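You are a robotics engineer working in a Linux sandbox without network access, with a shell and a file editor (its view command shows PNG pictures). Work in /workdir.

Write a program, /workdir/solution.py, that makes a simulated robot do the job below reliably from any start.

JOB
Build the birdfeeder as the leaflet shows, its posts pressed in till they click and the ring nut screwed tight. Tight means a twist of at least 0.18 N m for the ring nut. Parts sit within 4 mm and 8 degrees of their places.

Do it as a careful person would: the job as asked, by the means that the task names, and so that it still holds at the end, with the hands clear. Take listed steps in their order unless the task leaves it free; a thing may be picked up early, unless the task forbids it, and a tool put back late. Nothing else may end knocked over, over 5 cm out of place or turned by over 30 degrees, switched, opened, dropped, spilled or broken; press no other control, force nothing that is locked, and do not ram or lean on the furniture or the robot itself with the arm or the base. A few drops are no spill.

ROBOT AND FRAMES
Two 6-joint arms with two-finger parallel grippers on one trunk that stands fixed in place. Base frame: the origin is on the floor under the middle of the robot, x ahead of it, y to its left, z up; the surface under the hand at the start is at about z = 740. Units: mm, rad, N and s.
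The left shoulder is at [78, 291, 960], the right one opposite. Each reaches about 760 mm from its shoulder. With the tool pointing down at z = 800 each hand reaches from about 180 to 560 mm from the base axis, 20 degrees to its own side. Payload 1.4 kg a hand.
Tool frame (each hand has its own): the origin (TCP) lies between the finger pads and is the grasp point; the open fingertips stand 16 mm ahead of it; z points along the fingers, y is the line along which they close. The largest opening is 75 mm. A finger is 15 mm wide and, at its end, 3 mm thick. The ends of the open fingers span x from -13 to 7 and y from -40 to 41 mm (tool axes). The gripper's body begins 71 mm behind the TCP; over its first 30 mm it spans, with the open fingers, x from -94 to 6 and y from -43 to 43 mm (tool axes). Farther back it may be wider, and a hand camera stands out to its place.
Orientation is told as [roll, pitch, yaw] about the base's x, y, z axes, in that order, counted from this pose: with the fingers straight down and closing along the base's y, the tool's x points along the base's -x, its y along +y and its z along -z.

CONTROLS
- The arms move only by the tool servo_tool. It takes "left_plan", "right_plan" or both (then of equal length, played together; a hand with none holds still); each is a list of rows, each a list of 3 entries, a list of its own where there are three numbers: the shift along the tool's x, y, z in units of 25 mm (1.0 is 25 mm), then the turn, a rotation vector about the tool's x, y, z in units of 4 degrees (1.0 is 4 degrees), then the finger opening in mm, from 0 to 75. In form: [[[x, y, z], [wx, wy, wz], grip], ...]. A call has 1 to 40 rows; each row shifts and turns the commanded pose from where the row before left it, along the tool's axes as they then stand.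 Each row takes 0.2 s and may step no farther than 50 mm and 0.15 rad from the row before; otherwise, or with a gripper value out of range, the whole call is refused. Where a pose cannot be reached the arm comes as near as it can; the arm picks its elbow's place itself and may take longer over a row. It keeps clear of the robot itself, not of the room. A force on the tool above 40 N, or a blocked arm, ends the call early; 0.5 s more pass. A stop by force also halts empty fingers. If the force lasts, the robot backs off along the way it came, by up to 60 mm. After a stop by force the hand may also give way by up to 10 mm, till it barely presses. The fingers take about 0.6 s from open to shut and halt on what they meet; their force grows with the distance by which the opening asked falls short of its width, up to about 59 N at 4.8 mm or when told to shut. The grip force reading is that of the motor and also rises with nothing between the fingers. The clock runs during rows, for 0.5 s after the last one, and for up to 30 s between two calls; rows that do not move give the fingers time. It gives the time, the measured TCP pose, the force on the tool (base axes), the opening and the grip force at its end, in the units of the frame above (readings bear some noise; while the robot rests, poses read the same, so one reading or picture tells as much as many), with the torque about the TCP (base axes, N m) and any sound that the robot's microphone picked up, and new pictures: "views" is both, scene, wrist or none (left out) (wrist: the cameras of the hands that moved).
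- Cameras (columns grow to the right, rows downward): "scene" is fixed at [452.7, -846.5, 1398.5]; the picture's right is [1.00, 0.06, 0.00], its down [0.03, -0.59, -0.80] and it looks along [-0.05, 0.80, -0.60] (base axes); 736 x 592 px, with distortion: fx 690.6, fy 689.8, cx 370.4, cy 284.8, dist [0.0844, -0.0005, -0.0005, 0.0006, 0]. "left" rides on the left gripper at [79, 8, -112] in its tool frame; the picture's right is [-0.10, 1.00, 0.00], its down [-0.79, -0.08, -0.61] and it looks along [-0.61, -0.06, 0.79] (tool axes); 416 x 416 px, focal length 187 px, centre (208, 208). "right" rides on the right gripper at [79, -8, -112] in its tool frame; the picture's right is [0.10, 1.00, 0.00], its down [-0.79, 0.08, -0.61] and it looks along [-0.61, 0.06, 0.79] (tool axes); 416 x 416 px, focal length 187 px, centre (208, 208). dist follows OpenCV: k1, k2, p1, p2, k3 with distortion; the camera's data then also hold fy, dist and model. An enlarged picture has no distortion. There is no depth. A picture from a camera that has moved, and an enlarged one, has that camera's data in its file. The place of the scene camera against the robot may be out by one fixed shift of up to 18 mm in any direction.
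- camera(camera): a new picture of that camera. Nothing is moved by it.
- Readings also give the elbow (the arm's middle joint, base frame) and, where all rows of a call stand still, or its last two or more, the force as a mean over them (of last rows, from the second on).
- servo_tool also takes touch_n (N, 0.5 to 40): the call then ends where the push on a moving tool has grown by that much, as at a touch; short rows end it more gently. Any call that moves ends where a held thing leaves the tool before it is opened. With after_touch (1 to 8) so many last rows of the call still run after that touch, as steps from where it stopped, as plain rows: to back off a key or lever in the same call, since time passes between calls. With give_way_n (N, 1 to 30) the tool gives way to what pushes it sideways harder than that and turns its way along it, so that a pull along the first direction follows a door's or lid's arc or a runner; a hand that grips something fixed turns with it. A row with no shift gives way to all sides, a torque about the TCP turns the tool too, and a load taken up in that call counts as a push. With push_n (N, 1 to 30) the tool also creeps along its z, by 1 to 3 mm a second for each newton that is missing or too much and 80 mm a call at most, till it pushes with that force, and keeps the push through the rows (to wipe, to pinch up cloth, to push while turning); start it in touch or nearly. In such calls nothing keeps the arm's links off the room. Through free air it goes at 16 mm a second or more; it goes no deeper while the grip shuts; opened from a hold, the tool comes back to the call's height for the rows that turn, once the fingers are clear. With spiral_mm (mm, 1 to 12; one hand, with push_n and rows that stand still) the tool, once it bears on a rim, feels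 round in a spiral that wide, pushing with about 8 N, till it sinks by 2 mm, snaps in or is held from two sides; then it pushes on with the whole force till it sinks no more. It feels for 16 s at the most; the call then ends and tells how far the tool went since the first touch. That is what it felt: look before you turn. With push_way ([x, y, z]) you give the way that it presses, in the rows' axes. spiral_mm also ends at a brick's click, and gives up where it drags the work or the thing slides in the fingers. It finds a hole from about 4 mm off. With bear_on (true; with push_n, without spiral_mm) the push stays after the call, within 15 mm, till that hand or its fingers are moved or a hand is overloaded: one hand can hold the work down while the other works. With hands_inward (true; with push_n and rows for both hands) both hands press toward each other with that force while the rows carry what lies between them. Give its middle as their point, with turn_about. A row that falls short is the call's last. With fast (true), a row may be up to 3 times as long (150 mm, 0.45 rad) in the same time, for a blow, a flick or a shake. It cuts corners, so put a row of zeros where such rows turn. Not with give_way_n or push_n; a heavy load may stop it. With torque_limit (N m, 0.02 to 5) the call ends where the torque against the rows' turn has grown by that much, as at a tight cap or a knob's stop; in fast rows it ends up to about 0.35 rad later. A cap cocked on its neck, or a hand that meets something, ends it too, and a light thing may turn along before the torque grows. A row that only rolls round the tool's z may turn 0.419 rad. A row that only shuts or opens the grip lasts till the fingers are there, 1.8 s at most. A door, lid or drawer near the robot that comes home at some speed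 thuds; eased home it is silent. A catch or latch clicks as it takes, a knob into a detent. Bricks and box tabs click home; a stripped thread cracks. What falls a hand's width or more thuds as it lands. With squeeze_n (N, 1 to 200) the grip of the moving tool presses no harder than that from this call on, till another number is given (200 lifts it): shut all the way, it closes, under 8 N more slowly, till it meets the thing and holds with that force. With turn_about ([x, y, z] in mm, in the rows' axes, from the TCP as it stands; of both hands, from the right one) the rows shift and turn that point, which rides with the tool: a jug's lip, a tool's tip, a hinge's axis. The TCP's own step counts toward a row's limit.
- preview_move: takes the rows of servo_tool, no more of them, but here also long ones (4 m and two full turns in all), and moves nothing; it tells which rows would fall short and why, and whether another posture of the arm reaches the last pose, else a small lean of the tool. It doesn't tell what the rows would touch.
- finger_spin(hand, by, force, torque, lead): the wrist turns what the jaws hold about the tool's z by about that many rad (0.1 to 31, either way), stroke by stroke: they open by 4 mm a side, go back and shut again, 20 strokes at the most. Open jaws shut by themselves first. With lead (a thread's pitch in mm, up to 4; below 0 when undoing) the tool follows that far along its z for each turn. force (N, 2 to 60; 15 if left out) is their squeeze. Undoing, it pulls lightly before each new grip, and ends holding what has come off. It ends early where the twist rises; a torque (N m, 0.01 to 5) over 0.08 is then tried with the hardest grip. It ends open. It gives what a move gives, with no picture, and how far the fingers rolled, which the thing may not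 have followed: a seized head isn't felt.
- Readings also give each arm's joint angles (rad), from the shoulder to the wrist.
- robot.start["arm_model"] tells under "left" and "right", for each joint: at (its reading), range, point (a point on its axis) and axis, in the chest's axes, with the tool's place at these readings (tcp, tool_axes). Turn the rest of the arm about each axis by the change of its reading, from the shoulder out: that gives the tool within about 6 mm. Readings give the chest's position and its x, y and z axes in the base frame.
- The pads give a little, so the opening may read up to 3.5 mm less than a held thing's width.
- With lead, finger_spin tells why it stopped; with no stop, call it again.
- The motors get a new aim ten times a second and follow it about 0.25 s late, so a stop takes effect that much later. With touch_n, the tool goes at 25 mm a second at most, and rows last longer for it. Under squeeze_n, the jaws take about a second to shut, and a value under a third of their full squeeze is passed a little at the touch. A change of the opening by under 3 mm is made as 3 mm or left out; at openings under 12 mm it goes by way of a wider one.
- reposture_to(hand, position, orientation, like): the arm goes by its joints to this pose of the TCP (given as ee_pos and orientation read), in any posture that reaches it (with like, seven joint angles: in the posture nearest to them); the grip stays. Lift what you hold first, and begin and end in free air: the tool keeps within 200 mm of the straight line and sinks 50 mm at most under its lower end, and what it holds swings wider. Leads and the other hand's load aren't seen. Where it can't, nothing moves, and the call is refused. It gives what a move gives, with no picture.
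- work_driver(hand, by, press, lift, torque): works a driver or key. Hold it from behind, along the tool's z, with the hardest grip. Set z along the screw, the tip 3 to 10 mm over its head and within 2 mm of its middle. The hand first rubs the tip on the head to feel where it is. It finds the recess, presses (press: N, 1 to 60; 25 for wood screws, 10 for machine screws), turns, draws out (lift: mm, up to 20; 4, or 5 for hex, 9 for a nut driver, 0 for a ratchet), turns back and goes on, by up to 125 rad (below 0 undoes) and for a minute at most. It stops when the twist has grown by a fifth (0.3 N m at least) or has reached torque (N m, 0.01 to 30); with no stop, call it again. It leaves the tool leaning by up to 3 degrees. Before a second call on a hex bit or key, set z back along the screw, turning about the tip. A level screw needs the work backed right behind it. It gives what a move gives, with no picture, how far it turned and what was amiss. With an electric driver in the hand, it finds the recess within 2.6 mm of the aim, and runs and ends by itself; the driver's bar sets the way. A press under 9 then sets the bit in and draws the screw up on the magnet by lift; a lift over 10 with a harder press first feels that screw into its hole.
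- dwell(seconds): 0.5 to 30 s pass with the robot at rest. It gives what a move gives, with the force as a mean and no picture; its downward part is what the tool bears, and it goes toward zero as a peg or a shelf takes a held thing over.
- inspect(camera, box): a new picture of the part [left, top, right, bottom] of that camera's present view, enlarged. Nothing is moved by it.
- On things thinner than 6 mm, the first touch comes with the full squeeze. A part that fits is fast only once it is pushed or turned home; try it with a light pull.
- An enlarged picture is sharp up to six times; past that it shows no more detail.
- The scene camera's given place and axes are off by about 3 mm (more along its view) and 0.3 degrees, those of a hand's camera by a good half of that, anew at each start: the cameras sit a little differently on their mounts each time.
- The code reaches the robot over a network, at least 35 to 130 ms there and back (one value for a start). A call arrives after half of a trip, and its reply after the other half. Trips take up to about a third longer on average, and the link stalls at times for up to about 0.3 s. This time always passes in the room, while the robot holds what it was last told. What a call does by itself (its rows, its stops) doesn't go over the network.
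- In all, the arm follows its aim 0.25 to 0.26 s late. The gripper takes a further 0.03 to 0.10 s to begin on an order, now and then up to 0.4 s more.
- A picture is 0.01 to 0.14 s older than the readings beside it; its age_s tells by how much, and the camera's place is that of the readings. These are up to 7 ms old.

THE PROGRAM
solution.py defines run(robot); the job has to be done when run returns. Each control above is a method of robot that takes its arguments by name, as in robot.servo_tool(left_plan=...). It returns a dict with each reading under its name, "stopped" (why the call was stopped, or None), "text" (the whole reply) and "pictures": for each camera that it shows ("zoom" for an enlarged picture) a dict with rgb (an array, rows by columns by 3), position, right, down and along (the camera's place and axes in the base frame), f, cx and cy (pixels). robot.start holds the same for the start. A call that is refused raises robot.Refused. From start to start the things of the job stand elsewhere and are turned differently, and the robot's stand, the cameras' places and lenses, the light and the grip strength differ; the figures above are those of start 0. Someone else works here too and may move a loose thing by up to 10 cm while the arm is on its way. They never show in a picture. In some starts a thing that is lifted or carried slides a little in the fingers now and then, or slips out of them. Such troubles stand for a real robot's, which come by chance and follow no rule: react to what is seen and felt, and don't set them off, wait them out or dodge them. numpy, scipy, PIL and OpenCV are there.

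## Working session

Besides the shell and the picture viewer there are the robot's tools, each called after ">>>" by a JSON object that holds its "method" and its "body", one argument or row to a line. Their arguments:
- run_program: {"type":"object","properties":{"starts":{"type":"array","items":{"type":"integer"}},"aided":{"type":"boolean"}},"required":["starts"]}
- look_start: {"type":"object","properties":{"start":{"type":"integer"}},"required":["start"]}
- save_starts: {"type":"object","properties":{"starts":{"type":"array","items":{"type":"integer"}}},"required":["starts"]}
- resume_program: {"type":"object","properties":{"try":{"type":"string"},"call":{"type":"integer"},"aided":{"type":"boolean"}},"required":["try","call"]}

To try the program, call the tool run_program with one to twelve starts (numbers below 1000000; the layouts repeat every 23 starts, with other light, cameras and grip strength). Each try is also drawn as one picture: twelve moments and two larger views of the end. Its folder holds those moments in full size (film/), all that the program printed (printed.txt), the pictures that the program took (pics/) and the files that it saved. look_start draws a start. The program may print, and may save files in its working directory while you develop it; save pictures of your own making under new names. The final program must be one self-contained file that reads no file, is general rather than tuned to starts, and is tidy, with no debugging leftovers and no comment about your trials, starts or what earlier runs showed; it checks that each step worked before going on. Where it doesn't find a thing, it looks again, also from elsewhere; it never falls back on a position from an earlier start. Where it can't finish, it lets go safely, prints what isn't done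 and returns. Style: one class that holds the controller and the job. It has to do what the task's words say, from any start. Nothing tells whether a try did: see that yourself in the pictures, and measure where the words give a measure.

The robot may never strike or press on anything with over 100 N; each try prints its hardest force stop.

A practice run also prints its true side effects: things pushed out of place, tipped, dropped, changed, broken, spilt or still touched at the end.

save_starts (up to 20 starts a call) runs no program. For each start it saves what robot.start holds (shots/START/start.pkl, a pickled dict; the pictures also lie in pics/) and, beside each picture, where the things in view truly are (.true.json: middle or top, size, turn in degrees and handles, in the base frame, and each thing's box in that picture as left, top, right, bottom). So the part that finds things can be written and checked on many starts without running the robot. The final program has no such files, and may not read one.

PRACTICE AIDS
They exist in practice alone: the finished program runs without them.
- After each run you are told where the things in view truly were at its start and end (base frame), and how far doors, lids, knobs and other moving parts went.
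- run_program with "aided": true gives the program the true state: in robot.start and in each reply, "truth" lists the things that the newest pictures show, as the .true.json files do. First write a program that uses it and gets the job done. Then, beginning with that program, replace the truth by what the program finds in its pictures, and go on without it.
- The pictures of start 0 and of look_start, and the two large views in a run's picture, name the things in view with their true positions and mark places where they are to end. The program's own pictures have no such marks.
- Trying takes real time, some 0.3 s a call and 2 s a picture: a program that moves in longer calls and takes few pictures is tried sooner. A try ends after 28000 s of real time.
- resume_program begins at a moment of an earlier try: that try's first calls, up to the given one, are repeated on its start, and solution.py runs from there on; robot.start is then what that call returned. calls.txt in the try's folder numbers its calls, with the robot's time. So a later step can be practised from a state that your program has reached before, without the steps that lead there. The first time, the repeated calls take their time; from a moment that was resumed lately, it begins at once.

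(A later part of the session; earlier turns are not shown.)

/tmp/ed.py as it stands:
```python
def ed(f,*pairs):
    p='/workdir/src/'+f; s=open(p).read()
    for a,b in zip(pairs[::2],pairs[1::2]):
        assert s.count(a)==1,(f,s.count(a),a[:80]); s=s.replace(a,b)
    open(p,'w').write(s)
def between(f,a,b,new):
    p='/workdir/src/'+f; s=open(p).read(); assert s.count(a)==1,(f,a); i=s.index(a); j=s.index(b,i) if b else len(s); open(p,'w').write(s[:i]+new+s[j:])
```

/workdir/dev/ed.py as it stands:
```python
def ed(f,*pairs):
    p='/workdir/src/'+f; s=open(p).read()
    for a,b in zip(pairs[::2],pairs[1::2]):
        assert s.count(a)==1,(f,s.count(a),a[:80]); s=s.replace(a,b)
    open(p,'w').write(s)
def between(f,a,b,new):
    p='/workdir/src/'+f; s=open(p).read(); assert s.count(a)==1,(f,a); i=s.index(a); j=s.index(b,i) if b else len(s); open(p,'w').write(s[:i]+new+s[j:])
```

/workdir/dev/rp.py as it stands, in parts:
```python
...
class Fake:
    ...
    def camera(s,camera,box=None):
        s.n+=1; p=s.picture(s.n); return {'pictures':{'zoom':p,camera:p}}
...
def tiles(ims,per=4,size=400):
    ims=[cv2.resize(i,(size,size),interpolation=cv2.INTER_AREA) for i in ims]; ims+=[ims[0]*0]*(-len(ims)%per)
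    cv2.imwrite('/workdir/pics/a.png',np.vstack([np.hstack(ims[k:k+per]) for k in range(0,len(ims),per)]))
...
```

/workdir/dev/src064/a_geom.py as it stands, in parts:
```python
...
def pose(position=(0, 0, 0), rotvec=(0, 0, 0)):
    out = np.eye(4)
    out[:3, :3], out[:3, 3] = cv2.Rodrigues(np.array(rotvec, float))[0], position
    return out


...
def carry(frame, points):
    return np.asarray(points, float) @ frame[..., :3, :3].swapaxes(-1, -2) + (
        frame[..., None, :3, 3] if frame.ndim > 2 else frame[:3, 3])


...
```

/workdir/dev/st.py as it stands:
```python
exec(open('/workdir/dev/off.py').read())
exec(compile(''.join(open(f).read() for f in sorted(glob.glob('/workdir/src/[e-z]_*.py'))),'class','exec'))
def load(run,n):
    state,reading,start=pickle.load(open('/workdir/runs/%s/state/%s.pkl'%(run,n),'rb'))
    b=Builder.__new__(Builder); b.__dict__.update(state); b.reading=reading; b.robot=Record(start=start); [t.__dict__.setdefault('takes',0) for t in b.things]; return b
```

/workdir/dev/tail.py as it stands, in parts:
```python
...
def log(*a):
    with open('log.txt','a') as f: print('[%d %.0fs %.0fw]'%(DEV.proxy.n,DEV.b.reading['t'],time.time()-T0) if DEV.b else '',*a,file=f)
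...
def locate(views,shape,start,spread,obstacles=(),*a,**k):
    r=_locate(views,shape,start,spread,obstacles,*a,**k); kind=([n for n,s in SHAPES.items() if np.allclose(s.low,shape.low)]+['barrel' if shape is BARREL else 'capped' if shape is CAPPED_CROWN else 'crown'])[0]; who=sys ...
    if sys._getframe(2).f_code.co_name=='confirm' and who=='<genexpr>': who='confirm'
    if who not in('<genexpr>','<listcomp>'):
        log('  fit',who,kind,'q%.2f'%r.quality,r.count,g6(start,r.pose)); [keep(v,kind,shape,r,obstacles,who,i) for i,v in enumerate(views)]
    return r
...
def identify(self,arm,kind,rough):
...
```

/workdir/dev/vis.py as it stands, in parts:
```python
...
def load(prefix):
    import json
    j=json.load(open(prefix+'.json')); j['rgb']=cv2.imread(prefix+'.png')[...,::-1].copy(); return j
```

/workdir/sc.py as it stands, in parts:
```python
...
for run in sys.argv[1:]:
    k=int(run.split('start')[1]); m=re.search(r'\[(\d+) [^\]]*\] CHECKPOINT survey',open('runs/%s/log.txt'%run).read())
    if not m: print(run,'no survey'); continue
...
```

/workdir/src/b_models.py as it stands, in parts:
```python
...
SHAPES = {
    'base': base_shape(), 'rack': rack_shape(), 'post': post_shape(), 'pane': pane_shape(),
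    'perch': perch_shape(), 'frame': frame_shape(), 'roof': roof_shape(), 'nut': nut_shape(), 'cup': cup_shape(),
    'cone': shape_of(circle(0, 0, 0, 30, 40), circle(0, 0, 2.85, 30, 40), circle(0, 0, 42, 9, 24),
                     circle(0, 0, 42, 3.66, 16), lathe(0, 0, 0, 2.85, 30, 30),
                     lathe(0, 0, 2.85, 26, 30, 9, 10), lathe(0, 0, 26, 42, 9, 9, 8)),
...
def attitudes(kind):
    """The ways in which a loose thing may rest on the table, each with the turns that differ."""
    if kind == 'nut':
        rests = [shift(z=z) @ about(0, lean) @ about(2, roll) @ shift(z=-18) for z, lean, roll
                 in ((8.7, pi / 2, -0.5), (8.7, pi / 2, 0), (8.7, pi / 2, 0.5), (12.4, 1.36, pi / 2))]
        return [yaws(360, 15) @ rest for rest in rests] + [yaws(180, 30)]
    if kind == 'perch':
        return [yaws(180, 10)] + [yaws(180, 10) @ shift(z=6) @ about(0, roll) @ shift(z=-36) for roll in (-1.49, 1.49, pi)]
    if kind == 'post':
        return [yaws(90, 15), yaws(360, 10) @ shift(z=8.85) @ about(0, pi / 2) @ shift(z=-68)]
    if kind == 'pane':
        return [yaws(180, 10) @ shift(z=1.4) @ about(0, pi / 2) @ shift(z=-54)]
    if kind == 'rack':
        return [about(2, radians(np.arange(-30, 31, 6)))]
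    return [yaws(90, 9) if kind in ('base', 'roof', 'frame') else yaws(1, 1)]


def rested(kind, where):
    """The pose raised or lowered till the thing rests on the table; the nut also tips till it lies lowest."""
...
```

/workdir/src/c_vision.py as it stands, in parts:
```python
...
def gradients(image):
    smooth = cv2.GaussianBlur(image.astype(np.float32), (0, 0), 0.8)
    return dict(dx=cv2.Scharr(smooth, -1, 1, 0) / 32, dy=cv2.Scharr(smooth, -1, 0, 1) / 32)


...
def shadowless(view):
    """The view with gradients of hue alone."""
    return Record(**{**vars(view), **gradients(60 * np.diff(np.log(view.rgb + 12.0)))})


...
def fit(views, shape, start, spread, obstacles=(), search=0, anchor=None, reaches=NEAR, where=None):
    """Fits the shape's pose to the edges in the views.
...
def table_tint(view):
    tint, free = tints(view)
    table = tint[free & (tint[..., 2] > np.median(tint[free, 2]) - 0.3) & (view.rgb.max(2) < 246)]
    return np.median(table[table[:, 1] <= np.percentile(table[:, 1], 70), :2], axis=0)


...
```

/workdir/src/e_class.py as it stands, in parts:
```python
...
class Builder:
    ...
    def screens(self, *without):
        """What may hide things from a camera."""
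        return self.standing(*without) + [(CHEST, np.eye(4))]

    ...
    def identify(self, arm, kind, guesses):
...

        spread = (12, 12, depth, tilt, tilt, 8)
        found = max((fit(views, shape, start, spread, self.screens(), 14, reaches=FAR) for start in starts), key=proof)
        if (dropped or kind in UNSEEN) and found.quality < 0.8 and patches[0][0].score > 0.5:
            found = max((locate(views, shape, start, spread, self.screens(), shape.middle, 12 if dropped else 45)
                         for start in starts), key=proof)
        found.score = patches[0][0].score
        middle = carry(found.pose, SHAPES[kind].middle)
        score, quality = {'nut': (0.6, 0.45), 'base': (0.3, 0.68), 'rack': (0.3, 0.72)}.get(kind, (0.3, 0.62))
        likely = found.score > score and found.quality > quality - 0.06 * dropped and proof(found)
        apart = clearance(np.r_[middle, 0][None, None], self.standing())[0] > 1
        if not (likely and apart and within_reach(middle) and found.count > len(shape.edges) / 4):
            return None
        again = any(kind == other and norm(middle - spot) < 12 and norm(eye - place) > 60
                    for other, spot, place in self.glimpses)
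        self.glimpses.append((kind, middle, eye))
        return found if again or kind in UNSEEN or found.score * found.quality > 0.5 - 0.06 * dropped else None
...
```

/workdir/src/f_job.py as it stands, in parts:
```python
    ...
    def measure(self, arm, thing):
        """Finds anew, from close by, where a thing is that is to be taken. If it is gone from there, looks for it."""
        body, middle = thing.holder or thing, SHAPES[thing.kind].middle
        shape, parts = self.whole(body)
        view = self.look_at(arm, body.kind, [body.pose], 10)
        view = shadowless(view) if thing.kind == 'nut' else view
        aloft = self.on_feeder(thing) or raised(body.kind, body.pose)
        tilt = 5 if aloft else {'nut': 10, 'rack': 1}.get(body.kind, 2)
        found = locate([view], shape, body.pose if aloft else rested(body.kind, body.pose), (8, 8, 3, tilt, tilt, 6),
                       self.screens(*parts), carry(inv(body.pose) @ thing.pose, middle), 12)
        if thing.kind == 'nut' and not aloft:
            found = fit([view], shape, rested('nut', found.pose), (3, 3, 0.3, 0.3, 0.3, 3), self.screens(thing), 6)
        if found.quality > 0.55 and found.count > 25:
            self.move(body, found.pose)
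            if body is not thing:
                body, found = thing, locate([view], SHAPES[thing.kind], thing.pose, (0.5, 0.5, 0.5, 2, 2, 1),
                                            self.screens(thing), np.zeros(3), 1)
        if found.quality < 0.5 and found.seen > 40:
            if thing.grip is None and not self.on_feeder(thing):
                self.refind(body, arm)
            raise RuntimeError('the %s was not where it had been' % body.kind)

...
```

View /workdir/runs/067_start71/film.png

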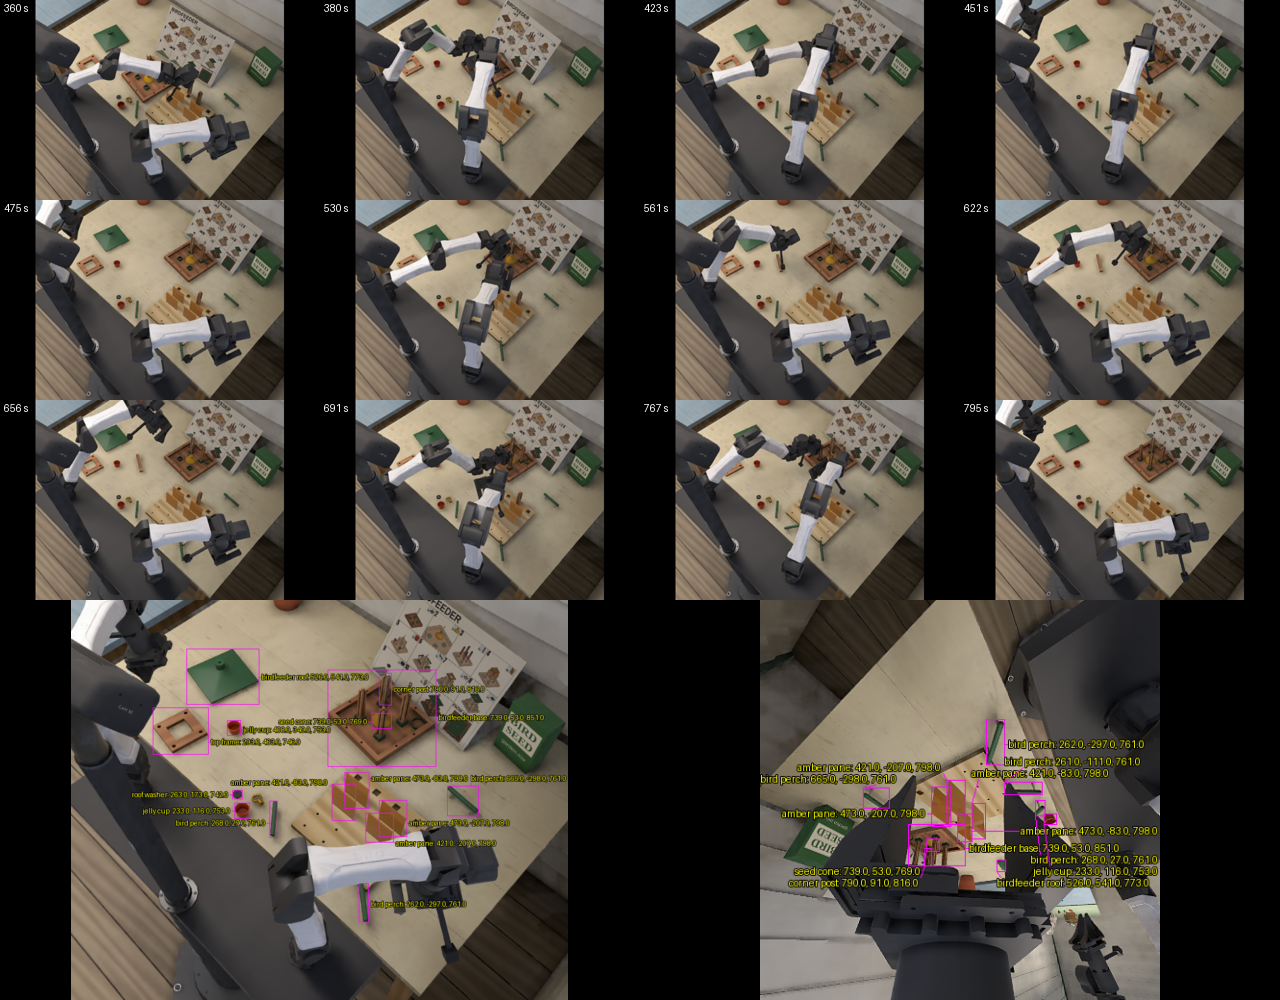

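```bash
cd /workdir; rm -rf runs/067_start71/state; for s in 76 43 38; do echo == $s; awk '/install nut/ {p=1} /CHECKPOINT placed nut/ {print} / screw / {p=0} p' runs/064_start$s/log.txt | grep "measure nut\|identify\|TROUBLE\|  plan [lr]\|held\|placed nut" | uniq | cut -c1-150 | head -34; done
```

```text
== 76
[750 1180s 1793w]   plan left v20.4 [251.21 189.74] 39/-11/0 -> [-219.26   14.27] 39/-12/-3 rel 0.0 grip [-2.42 10.79 19.98]
[750 1180s 1793w]   plan right v2.4 [251.21 189.74] 100/35/0 -> [-212.02  -45.09] 70/31/-1 rel 0.0 grip [ 2.37 10.53 22.11]
[753 1190s 1804w]   fit measure nut q0.72 85 [ 3.67  2.82 -2.36  4.32 -3.06  4.08]
[756 1194s 1810w]   fit measure nut q0.65 66 [ 2.84  0.78 -3.93  3.38 -0.17  1.67]
[758 1194s 1818w]   identify nut OK s0.91/0.90 q0.66 63 [ 256.7  193.6  747.    87.5  -97.4 -117. ]
[760 1194s 1820w] TROUBLE the nut was not where it had been []
[763 1206s 1842w]   plan left v20.2 [256.74 193.57] 45/-24/0 -> [-228.82   26.98] 75/-25/10 rel 0.0 grip [-10.35   5.77  20.28]
[765 1223s 1855w]   fit measure nut q0.46 45 [ -1.47  -0.13  -0.89 -10.59   8.85   0.14]
[767 1223s 1860w]   identify nut OK s0.89/0.87 q0.54 64 [ 254.7  193.9  748.3   64.8 -107.1 -106.5]
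[769 1223s 1861w] TROUBLE the nut was not where it had been []
[771 1232s 1867w]   plan left v21.1 [254.72 193.85] 43/-24/0 -> [-218.86   21.61] 43/-25/2 rel 0.0 grip [-7.82  8.85 19.97]
[773 1238s 1874w]   fit measure nut q0.53 62 [ 0.4   0.13 -1.46 -5.45  0.61 -0.71]
[775 1238s 1880w]   identify nut OK s0.83/0.87 q0.59 68 [ 255.4  193.8  747.1   43.1 -110.9  -95.9]
[777 1238s 1882w] TROUBLE the nut was not where it had been []
[779 1248s 1887w]   plan left v19.4 [255.36 193.81] -64/11/0 -> [-218.89   20.98] -64/14/0 rel 0.0 grip [-0.45 11.42 27.74]
[781 1252s 1891w]   fit measure nut q0.71 70 [ 0.4  -2.76 -0.88 -2.3   0.27 -0.63]
[784 1256s 1898w]   fit measure nut q0.73 70 [ 0.63 -0.37 -0.89  0.24 -1.36  0.71]
[788 1262s 1902w]   held 28.5 [-1.89  0.   -0.83 -0.    0.    0.  ]
[797 1273s 1912w] CHECKPOINT placed nut
[797 1273s 1912w]   plan left v13.1 [373.75 244.88] -47/35/0 -> [0. 0.] 73/-66/0 rel 0.0 grip [-0.03 11.34  9.49]
[799 1276s 1916w]   fit measure nut q0.70 68 [ 2.75 -0.48 -0.66 -2.04 -1.68  4.34]
[802 1279s 1920w]   fit measure nut q0.70 68 [-0.54 -0.32 -0.59  1.58 -1.93  0.27]
[806 1285s 1924w]   held 16.8 [ 0.09 -0.    0.42 -0.   -0.    0.  ]
[826 1310s 1964w] CHECKPOINT placed nut
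== 43
[806 1243s 1965w]   plan left v24.3 [399.76 190.13] -40/24/0 -> [  19.14 -255.91] -100/26/0 rel 0.0 grip [ 5.47 10.38 -1.72]
[809 1252s 1973w]   fit measure nut q0.50 54 [ -2.56   2.11   2.6  -10.21  20.97   5.18]
[811 1252s 1978w]   identify nut no s0.71/0.62 q0.36 38 [398.  191.4 749.9 100.8  18.3  63.9]
[814 1258s 1985w]   identify nut no s0.78/0.66 q0.39 46 [398.4 192.1 749.9  85.1  46.4  40.7]
[817 1263s 1992w]   identify nut no s0.79/0.74 q0.38 45 [397.3 188.2 746.7  80.3  45.1  45.4]
[820 1270s 1998w]   identify nut no s0.53/0.52 q0.58 44 [394.8 193.2 752.7 104.4  31.2  48. ]
[823 1274s 2004w]   identify nut no s0.68/0.68 q0.34 30 [395.9 195.3 749.5  85.6  39.9  39.8]
[826 1279s 2010w]   identify nut OK s0.86/0.85 q0.54 53 [398.9 193.7 743.6  67.6 -36.3  94.1]
[828 1279s 2012w] TROUBLE the nut was not where it had been []
[830 1285s 2015w]   plan left v26.0 [398.9  193.66] -61/24/0 -> [  76.68 -251.76] -61/12/0 rel 0.0 grip [12.25  1.82  3.96]
[832 1290s 2021w]   fit measure nut q0.17 18 [  0.41  -2.9   -9.62 -23.86 -16.94   3.76]
[834 1290s 2025w]   identify nut no s0.74/0.59 q0.45 46 [397.4 192.3 751.8 100.4  28.2  53.8]
[837 1295s 2032w]   identify nut no s0.77/0.67 q0.39 41 [398.  192.6 751.7 102.1  26.9  56.6]
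[840 1300s 2039w]   identify nut no s0.82/0.73 q0.36 43 [397.4 187.9 746.6  77.   48.1  39.5]
[843 1307s 2046w]   identify nut no s0.55/0.54 q0.61 47 [394.8 193.1 752.8 103.3  34.6  45.5]
[846 1311s 2054w]   identify nut no s0.75/0.74 q0.39 37 [396.6 192.8 748.1  86.   46.3  38.6]
[849 1317s 2060w]   identify nut no s0.80/0.77 q0.41 37 [404.2 187.8 740.5  -2.6  -0.8  51. ]
[852 1325s 2068w]   identify nut no s0.61/0.59 q0.37 29 [396.2 190.3 751.4  82.5  53.   34.4]
[855 1330s 2074w]   identify nut no s0.82/0.77 q0.31 38 [396.3 189.5 746.7  80.4  45.8  40.1]
[858 1335s 2079w]   identify nut no s0.79/0.69 q0.46 44 [401.5 188.  740.7   1.4   9.9  64.4]
[877 1383s 2122w]   identify nut OK s0.76/0.72 q0.46 52 [396.4 192.5 749.6  73.9  57.4  25.3]
[879 1383s 2124w] TROUBLE the nut was not where it had been []
[881 1390s 2127w]   plan left v24.3 [396.42 192.52] -36/24/0 -> [ 118.86 -212.09] 83/23/0 rel 0.0 grip [-4.28 10.99 -1.56]
[883 1395s 2132w]   fit measure nut q0.64 71 [ 0.44 -0.78  2.19 19.92 -5.04 -3.45]
[886 1399s 2143w]   fit measure nut q0.61 61 [-0.96  0.29  1.45  0.8  -0.26 -0.48]
[890 1404s 2154w]   held 16.4 [-0.72 -0.   -0.98  0.   -0.    0.  ]
[900 1419s 2185w] CHECKPOINT placed nut
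[900 1419s 2185w]   plan left v12.1 [307.91 239.3 ] -95/35/0 -> [0. 0.] 80/-58/0 rel 0.0 grip [-3.94 10.15 11.01]
[902 1426s 2193w]   fit measure nut q0.65 63 [ 5.02  0.43  1.85 -7.21 17.96  0.31]
[905 1430s 2197w]   fit measure nut q0.71 66 [-1.21 -1.26 -0.   -0.99  2.23 -0.42]
[907 1433s 2202w]   fit measure nut q0.68 63 [ 0.   -0.24  0.25 -0.7   0.77 -0.41]
[913 1440s 2207w]   held 16.4 [ 0.57 -0.   -1.27 -0.    0.   -0.  ]
[942 1473s 2265w] CHECKPOINT placed nut
== 38
[804 1230s 1843w]   plan left v27.3 [401.31 370.99] 88/0/0 -> [-193.17 -107.17] 88/-23/0 rel 0.0 grip [9.03 1.49 4.36]
[807 1241s 1852w]   fit measure nut q0.28 22 [-4.79  8.34 -3.07 -7.96  4.84 -4.13]
[809 1241s 1856w]   identify nut OK s0.79/0.79 q0.54 53 [404.4 372.3 748.4  98.5  -1.5  -0.4]
[811 1241s 1858w] TROUBLE the nut was not where it had been []
[813 1250s 1862w]   plan left v8.8 [404.36 372.28] 88/35/0 -> [0. 0.] -134/-63/0 rel 0.0 grip [ 0.12 11.2  10.05]
[815 1260s 1878w]   fit measure nut q0.67 65 [ 0.87 -1.97 -0.08  1.38  3.71  0.76]
[818 1264s 1884w]   fit measure nut q0.65 63 [ 0.79 -1.51 -0.74  1.53  3.36  0.55]
[820 1267s 1888w]   fit measure nut q0.67 65 [-0.34  1.8  -0.37  1.35 -0.31  0.16]
[824 1273s 1892w]   held 16.8 [ 0.26  0.    0.53  0.   -0.   -0.  ]
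[845 1310s 1955w] CHECKPOINT placed nut
```

```bash
cd /workdir; awk '/ screw / {p=1} p' runs/064_start40/log.txt | grep "  h \|TROUBLE\| screw \|reply" | cut -c1-110 | awk '{printf "%s | ", substr($0,index($0,"]")+2,44)} END {print ""}' | sed 's/  */ /g' | cut -c1-3000
```

```text
screw nut | h 5.93 [479.62 12.28] | h 5.91 [480.84 9.58] | h 5.5 [480.84 9.35] | h 4.98 [480.97 9.05] | h 4.5 [482.08 10.32] | reply {'stopped': 'stopped in row 1 (righ | h 3.96 [483.72 13.28] | h 3.49 [483.89 13.41] | h 2.95 [484.44 14.06] | h 2.41 [485.93 15.49] | h 1.9 [492.87 16.68] | reply {'right hand out of reach, approach | h 1.38 [496.03 19.93] | h None [502.83 23.32] | reply {'stopped': 'stopped in row 26 (rig | h None [501.99 23.89] | screw RAISED the nut cannot be seen on the r | TROUBLE the nut cannot be seen on the rod [] | screw nut | h 0.87 [528.4 24.6] | h 0.97 [526.93 22.86] | h 0.8 [527.34 22.6 ] | h 0.81 [527.72 22.4 ] | reply {'stopped': 'stopped in row 25 (lef | h None [526.19 22.83] | h None [525.58 21.91] | screw RAISED the nut cannot be seen on the r | TROUBLE the nut cannot be seen on the rod [] | screw nut | h None [528.41 24.33] | h 0.71 [527.22 22.53] | h None [523.42 23.32] | h None [523.1 25.76] | h 0.81 [524.23 31.05] | h None [522.97 33.95] | h 0.86 [521.86 36.67] | h 0.74 [520.06 41.73] | reply {'stopped': 'stopped in row 4 (left | h 0.76 [519.88 45.52] | h 0.72 [523.41 40.02] | 
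```

```bash
cd /workdir; cat > /tmp/t3.py <<'E'
exec(open('/workdir/dev/rp.py').read())
ims=[]
for pat in ['064_start43/v/0809*jpg','064_start43/v/0811*jpg','064_start43/v/0817*jpg','064_start43/v/0820*jpg','064_start43/v/0826*jpg','064_start43/v/0883*jpg','064_start76/v/0753*jpg','064_start76/v/0756*jpg','064_start76/v/0765*jpg','064_start76/v/0773*jpg','064_start76/v/0781*jpg','064_start38/v/0807*jpg']:
    ims.append(cv2.imread(sorted(glob.glob('runs/'+pat))[0]))
tiles(ims,4,400)
E
python3 /tmp/t3.py
```

```text
(no output)
```

View /workdir/pics/a.png

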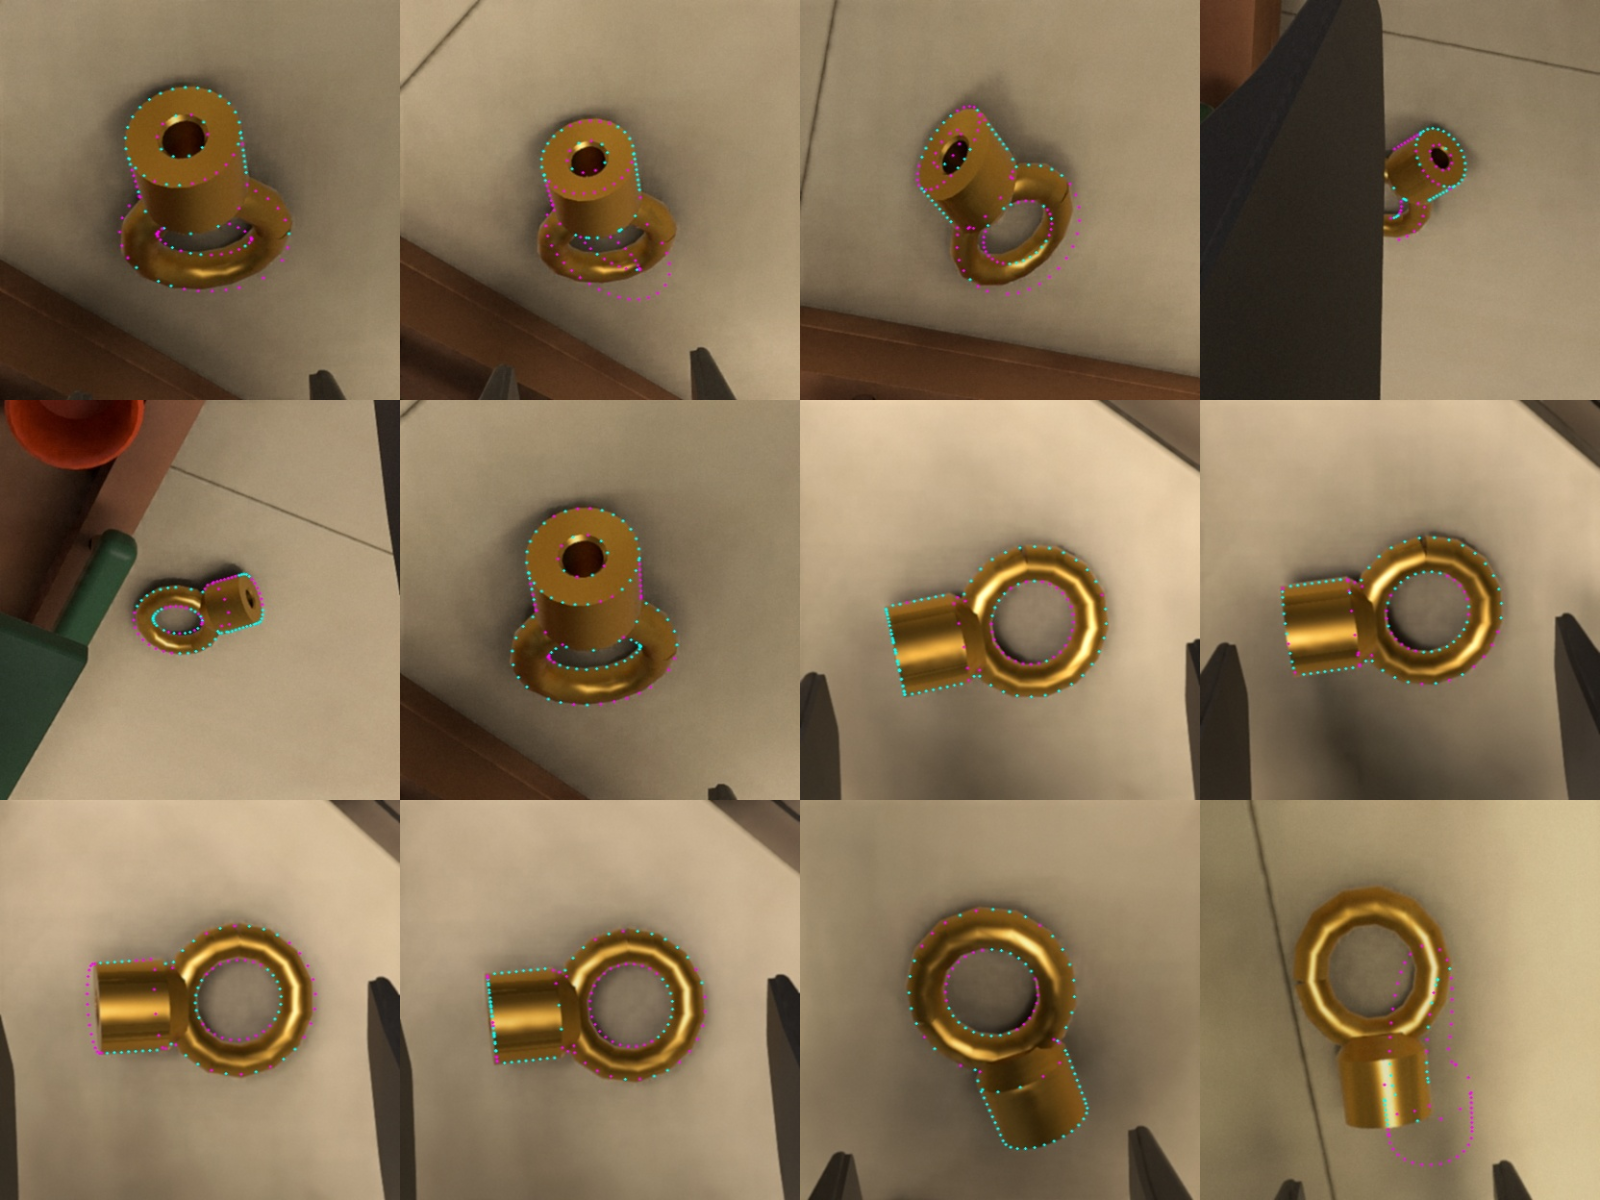

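```bash
cd /workdir; cat > /tmp/t3.py <<'E'
exec(open('/workdir/dev/rp.py').read())
import time
def ld(f):
    d=pickle.load(open(f,'rb')); rgb=cv2.imdecode(d['png'],1); return d,Record(rgb=rgb,f=d['f'],centre=d['centre'],camera=d['camera'],balls=d['balls'])
def sl(view,k):
    rgb=cv2.resize(view.rgb,None,fx=k,fy=k,interpolation=cv2.INTER_AREA)
    return Record(**{**vars(view),'rgb':rgb,'f':view.f*k,'centre':(view.centre+0.5)*k-0.5,**gradients(60*np.diff(np.log(rgb+12.0)))})
sh=SHAPES['nut']; R=[]
fs=sorted(glob.glob('runs/06[24]*/v/*measure_nut*pkl')); print(len(fs))
for f in fs:
    d,v=ld(f); start=[p for k,p in d['things'] if k=='nut'][0]; scr=[(SHAPES[k],p) for k,p in d['things'] if k in('base','rack')]
    row=[]
    for k,tilt,yaw in((1,10,6),(0.5,10,6),(0.5,15,12)):
        u=sl(v,k); a=locate([u],sh,rested('nut',start),(8,8,3,tilt,tilt,yaw),scr,sh.middle,12); c=fit([u],sh,rested('nut',a.pose),(3,3,.3,.3,.3,3),scr,6)
        row+=[a.quality,c.quality,np.degrees(np.arcsin(a.pose[2,2])),np.degrees(np.arcsin(c.pose[2,2])),np.degrees(np.arcsin(c.pose[2,0]))]
    R.append(row)
    if min(row[:2]+row[5:7]+row[10:12])<0.56: print(f[5:28],' | '.join('%.2f %.2f %3d %3d %3d'%tuple(row[i:i+5]) for i in(0,5,10)))
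R=np.array(R); print(np.percentile(R[:,[0,1,5,6,10,11]],[3,10,50,90],axis=0).round(2))
E
python3 /tmp/t3.py
```

```text
91
062_start14/v/0816_meas 0.61 0.49 -11 -11   0 | 0.78 0.66 -12 -11  -2 | 0.78 0.66 -12 -11  -2
062_start16/v/0825_meas 0.70 0.48 -12 -10  -4 | 0.88 0.84 -12 -11  -2 | 0.88 0.84 -12 -11  -2
062_start19/v/0813_meas 0.66 0.48 -13 -11  -1 | 0.84 0.82 -12 -11  -3 | 0.85 0.81 -12 -11  -3
062_start35/v/0834_meas 0.78 0.52 -11  -9   8 | 0.93 0.74 -11  -9   8 | 0.93 0.74 -11  -9   8
062_start35/v/0845_meas 0.73 0.52 -11  -9   8 | 0.91 0.67 -11  -9   8 | 0.90 0.67 -11  -9   8
064_start38/v/0807_meas 0.28 0.18  19  11  71 | 0.39 0.36  17  10  65 | 0.50 0.34  -4   5  42
064_start38/v/0815_meas 0.67 0.52 -12 -10  -3 | 0.81 0.81 -12 -11  -2 | 0.80 0.81 -12 -10  -2
064_start43/v/0809_meas 0.50 0.45 -10 -10   6 | 0.43 0.42   0  -4  19 | 0.77 0.79 -11 -11   0
064_start43/v/0832_meas 0.17 0.09  40  15  74 | 0.22 0.12  39  14  75 | 0.28 0.14 -11  10  78
064_start43/v/0886_meas 0.61 0.55 -11 -11  -1 | 0.73 0.70 -11 -11  -1 | 0.73 0.70 -11 -11  -1
064_start76/v/0756_meas 0.65 0.49  -8 -10  -7 | 0.88 0.73 -10 -10  -6 | 0.88 0.70  -9  -9  -7
064_start76/v/0765_meas 0.46 0.37   3  -1 -24 | 0.58 0.58   6   0 -25 | 0.68 0.62  -7  -4 -20
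064_start76/v/0773_meas 0.53 0.43  -8  -6 -14 | 0.86 0.67  -9  -5 -17 | 0.86 0.67  -9  -5 -16
[[0.49 0.41 0.54 0.53 0.68 0.65]
 [0.64 0.52 0.78 0.7  0.78 0.72]
 [0.71 0.65 0.88 0.85 0.89 0.86]
 [0.78 0.74 0.95 0.93 0.95 0.93]]
```

```bash
cd /workdir; cat > /tmp/e.py <<'E'
exec(open('/workdir/dev/ed.py').read())
ed('c_vision.py','''    """The view with gradients of hue alone."""
    return Record(**{**vars(view), **gradients(60 * np.diff(np.log(view.rgb + 12.0)))})
''','''    """The view at half its size, with gradients of hue alone."""
    rgb = cv2.resize(view.rgb, None, fx=0.5, fy=0.5, interpolation=cv2.INTER_AREA)
    return Record(rgb=rgb, f=view.f / 2, centre=view.centre / 2 - 0.25, camera=view.camera, balls=view.balls,
                  **gradients(60 * np.diff(np.log(rgb + 12.0))))
''')
ed('b_models.py',"(8.7, pi / 2, 0),","(7.7, 1.76, 0),")
ed('f_job.py',"""        tilt = 5 if aloft else {'nut': 10, 'rack': 1}.get(body.kind, 2)
        found = locate([view], shape, body.pose if aloft else rested(body.kind, body.pose), (8, 8, 3, tilt, tilt, 6),
                       self.screens(*parts), carry(inv(body.pose) @ thing.pose, middle), 12)
""","""        tilt = 5 if aloft else {'nut': 14, 'rack': 1}.get(body.kind, 2)
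        found = locate([view], shape, body.pose if aloft else rested(body.kind, body.pose),
                       (8, 8, 3, tilt, tilt, max(tilt, 6)), self.screens(*parts), carry(inv(body.pose) @ thing.pose, middle), 12)
""")
E
python3 /tmp/e.py; cat > /tmp/t4.py <<'E'
exec(open('/workdir/dev/rp.py').read())
def ld(f):
    d=pickle.load(open(f,'rb')); rgb=cv2.imdecode(d['png'],1); return d,Record(rgb=rgb,f=d['f'],centre=d['centre'],camera=d['camera'],balls=d['balls'],**gradients(rgb))
fs=sorted(glob.glob('runs/06[24]*/v/*id_nut*pkl')); print(len(fs))
for f in fs:
    run=f.split('/')[1]; n=int(f.split('/')[-1][:4]); ss=sorted(int(os.path.basename(x)[:-4]) for x in glob.glob('runs/%s/state/*.pkl'%run))
    b=load(run,min(ss,key=lambda s:abs(s-n))); d,v=ld(f); nut=[t for t in b.things if t.kind=='nut'][0]; nut.lost=True; b.glimpses=[]
    b.look_at=lambda *a:v; got=[]; _f=fit
    def fit(*a,**k): r=_f(*a,**k); got.append(r); return r
    arm=b.arms[int(v.camera[1,3]<0)]; arm.table=arm.table if arm.table is not None else table_tint(v)
    r=b.identify(arm,'nut',[]); fit=_f
    x=[g for g in got if hasattr(g,'score')]
    print(f[5:23],'old %.2f %3d'%(d['quality'],np.degrees(np.arcsin(d['pose'][2,2]))),*(['new s%.2f q%.2f n%d %3d %3d d%.0f'%(x[0].score,x[0].quality,x[0].count,np.degrees(np.arcsin(x[0].pose[2,2])),np.degrees(np.arcsin(x[0].pose[2,0])),norm((x[0].pose-nut.pose)[:2,3]))] if x else []),'OK' if r else '-')
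E
python3 /tmp/t4.py | paste - - | cut -c1-170
```

```text
126	Traceback (most recent call last):
  File "/tmp/t4.py", line 6, in <module>
    run=f.split('/')[1]; n=int(f.split('/')[-1][:4]); ss=sorted(int(os.path.basename(x)[:-4]) for x in glob.glob('runs/%s/state/*.pkl'%run))
                                                         ~~~~~~^^^^^^^^^^^^^^^^^^^^^^^^^^^^^^^^^^^^^^^^^^^^^^^^^^^^^^^^^^^^^^^^^^^^^^^^^^^^^
  File "/tmp/t4.py", line 6, in <genexpr>
    run=f.split('/')[1]; n=int(f.split('/')[-1][:4]); ss=sorted(int(os.path.basename(x)[:-4]) for x in glob.glob('runs/%s/state/*.pkl'%run))
                                                                    ^^
NameError: name 'os' is not defined. Did you mean: 'cos'? Or did you forget to import 'os'?
```

```bash
cd /workdir; sed -i '1a import os' /tmp/t4.py; python3 /tmp/t4.py > /tmp/o4.txt; grep -c "d[0-5] OK" /tmp/o4.txt; grep "d[0-5] OK" /tmp/o4.txt | awk '{print $7}' | sort | awk 'NR%6==1' | tr '\n' ' '; echo; grep -v "d[0-5] OK" /tmp/o4.txt | sed 's/_start/ /; s/\/v\// /' | paste - - | cut -c1-150
```

```text
76
q0.72 q0.78 q0.83 q0.84 q0.86 q0.87 q0.88 q0.89 q0.89 q0.90 q0.92 q0.94 q0.95 
126	062 12 0082 old 0.29  -3 new s0.61 q0.27 n20 -20   3 d643 -
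062 12 0095 old 0.20  83 new s0.58 q0.31 n27  80   2 d653 -	062 13 0092 old 0.47   2 new s0.38 q0.90 n38 -12  -2 d0 -
062 16 0083 old 0.31  26 new s0.50 q0.41 n39  27  62 d229 -	062 16 0084 old 0.49 -11 new s0.44 q0.97 n56 -10  -2 d2 -
062 17 0121 old 0.76 -12 new s0.54 q0.88 n58 -13  -4 d1 -	062 20 0116 old 0.74 -11 new s0.49 q0.87 n78 -12  -2 d2 -
062 20 0135 old 0.49  -1 new s0.41 q0.81 n47 -11   0 d11 -	062 20 0149 old 0.70  -2 new s0.00 q0.88 n23  -1 -27 d391 -
062 20 0162 old 0.42  12 new s0.02 q0.72 n49   7 -37 d430 -	062 20 0192 old 0.40  -2 new s0.57 q0.85 n56 -11  -1 d1 -
062 35 0082 old 0.15   1 new s0.12 q0.24 n16 -20  -1 d646 -	062 35 0094 old 0.21   1 new s0.49 q0.29 n24   1  27 d654 -
064 36 0093 old 0.65 -10 new s0.41 q0.91 n42 -12  -1 d1 -	064 40 1129 old 0.46  18 new s0.11 q0.76 n37  16  73 d261 -
064 40 1138 old 0.20   2 new s0.35 q0.28 n27   0  28 d306 -	064 40 1150 old 0.27   0 new s0.31 q0.48 n15  89   0 d322 -
064 40 1154 old 0.00  12 new s0.00 q0.00 n0   0 -28 d210 -	064 40 1155 old 0.59  82 new s-0.02 q0.49 n20   3  19 d334 -
064 40 1192 old 0.00   0 new s0.00 q0.00 n0   0 -28 d207 -	064 40 1193 old 1.00   0 new s0.01 q0.27 n8   3  35 d341 -
064 40 1217 old 0.27   8 new s0.45 q0.40 n38  12  73 d322 -	064 40 1218 old 0.19   1 new s0.46 q0.24 n24  -7   2 d304 -
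064 40 1227 old 0.20  12 new s0.08 q0.41 n39  87   0 d318 -	064 40 1231 old 0.21  88 new s0.39 q0.29 n27  -2 -30 d466 -
064 40 1245 old 0.18   3 new s0.47 q0.28 n27  -2  29 d323 -	064 40 1260 old 0.26  88 new s0.48 q0.41 n36  11  76 d314 -
064 40 1264 old 0.41   0 new s0.41 q0.47 n47   0 -27 d390 -	064 40 1265 old 0.15   0 new s0.14 q0.18 n15  12  77 d638 -
064 43 0114 old 0.55 -11 new s0.59 q0.83 n80 -12  -1 d5 -	064 43 0130 old 0.46  -1 new s0.38 q0.81 n47  -4  -9 d22 -
064 43 0141 old 0.46  -1 new s0.64 q0.71 n56  -8 -12 d5 -	064 43 0174 old 0.17   0 new s0.58 q0.22 n17  87   0 d468 -
064 43 0820 old 0.58 -14 new s0.51 q0.86 n66 -11  -1 d3 -	064 43 0834 old 0.45  -8 new s0.64 q0.77 n87 -11  -3 d3 -
064 43 0843 old 0.61 -14 new s0.54 q0.84 n65 -11  -2 d3 -	064 43 0849 old 0.41  87 new s0.78 q0.55 n47  87   0 d8 -
064 43 0852 old 0.37  -6 new s0.66 q0.75 n57 -10  -3 d2 -	064 70 0066 old 0.69 -10 new s0.39 q0.93 n75 -11   0 d2 -
064 70 0077 old 0.49  -7 new s0.55 q0.78 n70 -11  -2 d2 -	064 70 0107 old 0.44   3 new s0.25 q0.73 n46   3  28 d588 -
064 70 0130 old 0.19   9 -	064 70 0140 old 0.23  87 new s0.63 q0.30 n30  11  76 d265 -
064 71 0064 old 0.12   5 -	064 73 0095 old 0.36  12 new s0.14 q0.58 n14  12  77 d579 -
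064 76 0093 old 0.18  15 new s0.05 q0.48 n22   6  22 d407 -	064 78 0078 old 0.18   0 new s0.61 q0.22 n21   0 -31 d719 -
064 78 0081 old 0.14  84 new s0.55 q0.26 n16   2  32 d739 -	064 78 0086 old 0.28  85 new s0.57 q0.30 n24  85  -1 d467 -
064 78 0087 old 0.40  12 new s0.45 q0.43 n33  86   2 d402 -	
```

```bash
cd /workdir; python3 - <<'E'
exec(open('/workdir/dev/ed.py').read())
ed('e_class.py',"'nut': (0.6, 0.45)","'nut': (0.45, 0.62)")
E
for d in runs/06[24]*; do echo -n "${d:5} "; awk '/ screw / {p=1} p' $d/log.txt | grep "  h " | awk '{printf "%s ", $5} END {print ""}' | cut -c1-150; done; cat > /tmp/t5.py <<'E'
exec(open('/workdir/dev/rp.py').read())
import re
run='064_start40'; ns=[(int(l[1:].split()[0]),l.split()[4]) for l in open('runs/%s/log.txt'%run) if '  h ' in l]
F=Fake(run,None); ims=[]
for n,h in [ns[i] for i in (9,10,11,12,13,16,17,19,20,21,27,28)]:
    im=cv2.imread(F.pics[n]); cv2.putText(im,'%d %s'%(n,h),(5,25),0,0.8,(255,255,255),2); ims.append(im)
tiles(ims,4,400)
E
python3 /tmp/t5.py
```

```text
062_start12 5.95 5.9 5.63 5.1 4.6 4.12 3.62 3.15 2.63 2.11 1.7 1.27 0.47 -0.17 -0.16 
062_start13 6.07 6.06 5.56 5.03 4.53 3.98 3.46 3.01 2.51 1.95 1.49 1.01 0.52 0.17 0.14 
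062_start14 5.83 5.75 5.29 4.8 4.28 3.78 3.18 2.77 2.28 1.81 1.27 0.78 0.31 0.0 0.03 
062_start15 
062_start16 5.91 5.94 5.51 5.04 4.52 4.07 3.48 3.07 2.61 2.12 1.64 0.97 0.46 -0.02 0.03 
062_start17 
062_start18 
062_start19 5.93 5.94 5.38 4.84 4.38 3.87 3.36 2.88 2.41 1.91 1.3 0.78 0.32 -0.08 -0.02 
062_start20 5.91 5.91 5.6 5.22 4.71 4.21 3.76 3.35 2.71 2.19 1.63 1.1 0.59 0.06 -0.04 
062_start21 5.8 5.85 5.43 5.23 4.7 4.2 3.74 3.18 2.67 2.19 1.72 1.08 0.58 0.07 -0.22 
062_start22 
062_start35 5.74 5.8 5.79 5.44 4.91 4.44 3.92 3.39 2.89 2.38 1.83 1.34 0.82 0.39 -0.12 -0.12 
064_start36 5.82 5.82 5.29 4.95 4.11 3.7 3.18 2.67 2.33 1.71 1.27 0.84 0.25 -0.09 -0.1 
064_start38 6.03 5.94 5.59 5.35 4.79 4.3 3.88 3.34 2.84 2.33 1.66 1.07 0.61 -0.09 -0.29 
064_start40 5.93 5.91 5.5 4.98 4.5 3.96 3.49 2.95 2.41 1.9 1.38 None None 0.87 0.97 0.8 0.81 None None None 0.71 None None 0.81 None 0.86 0.74 0.76 0.72 
064_start41 5.73 5.81 5.39 5.12 4.68 4.16 3.6 3.06 2.56 2.04 1.44 0.92 0.44 -0.03 -0.55 -0.09 -0.15 -0.14 
064_start43 5.99 6.01 5.42 5.0 4.53 4.05 3.61 3.03 2.67 2.11 1.48 0.84 0.35 -0.02 -0.08 
064_start45 5.97 5.9 5.66 5.21 4.68 4.09 3.67 3.16 2.69 2.17 1.63 1.07 0.53 -0.06 -0.35 
064_start70 5.9 5.92 5.69 5.15 4.67 4.17 3.68 3.18 2.73 2.26 1.77 1.19 0.62 0.15 -0.12 
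064_start71 
064_start73 5.87 5.92 5.49 5.26 4.81 4.36 3.74 3.38 2.86 2.32 1.99 1.25 0.68 0.15 -0.56 -0.28 
064_start76 5.92 5.8 5.65 5.29 4.73 4.09 None 2.98 2.51 1.87 1.45 0.99 0.55 0.07 -0.1 
064_start78 5.81 5.88 5.54 5.0 4.61 4.1 3.63 3.13 2.7 2.18 1.67 1.13 0.67 0.15 0.11 -0.27 
064_start79 5.66 5.61 5.19 4.63 4.31 3.67 3.23 2.66 2.23 1.69 1.19 0.68 0.15 -0.18 -0.21 
```

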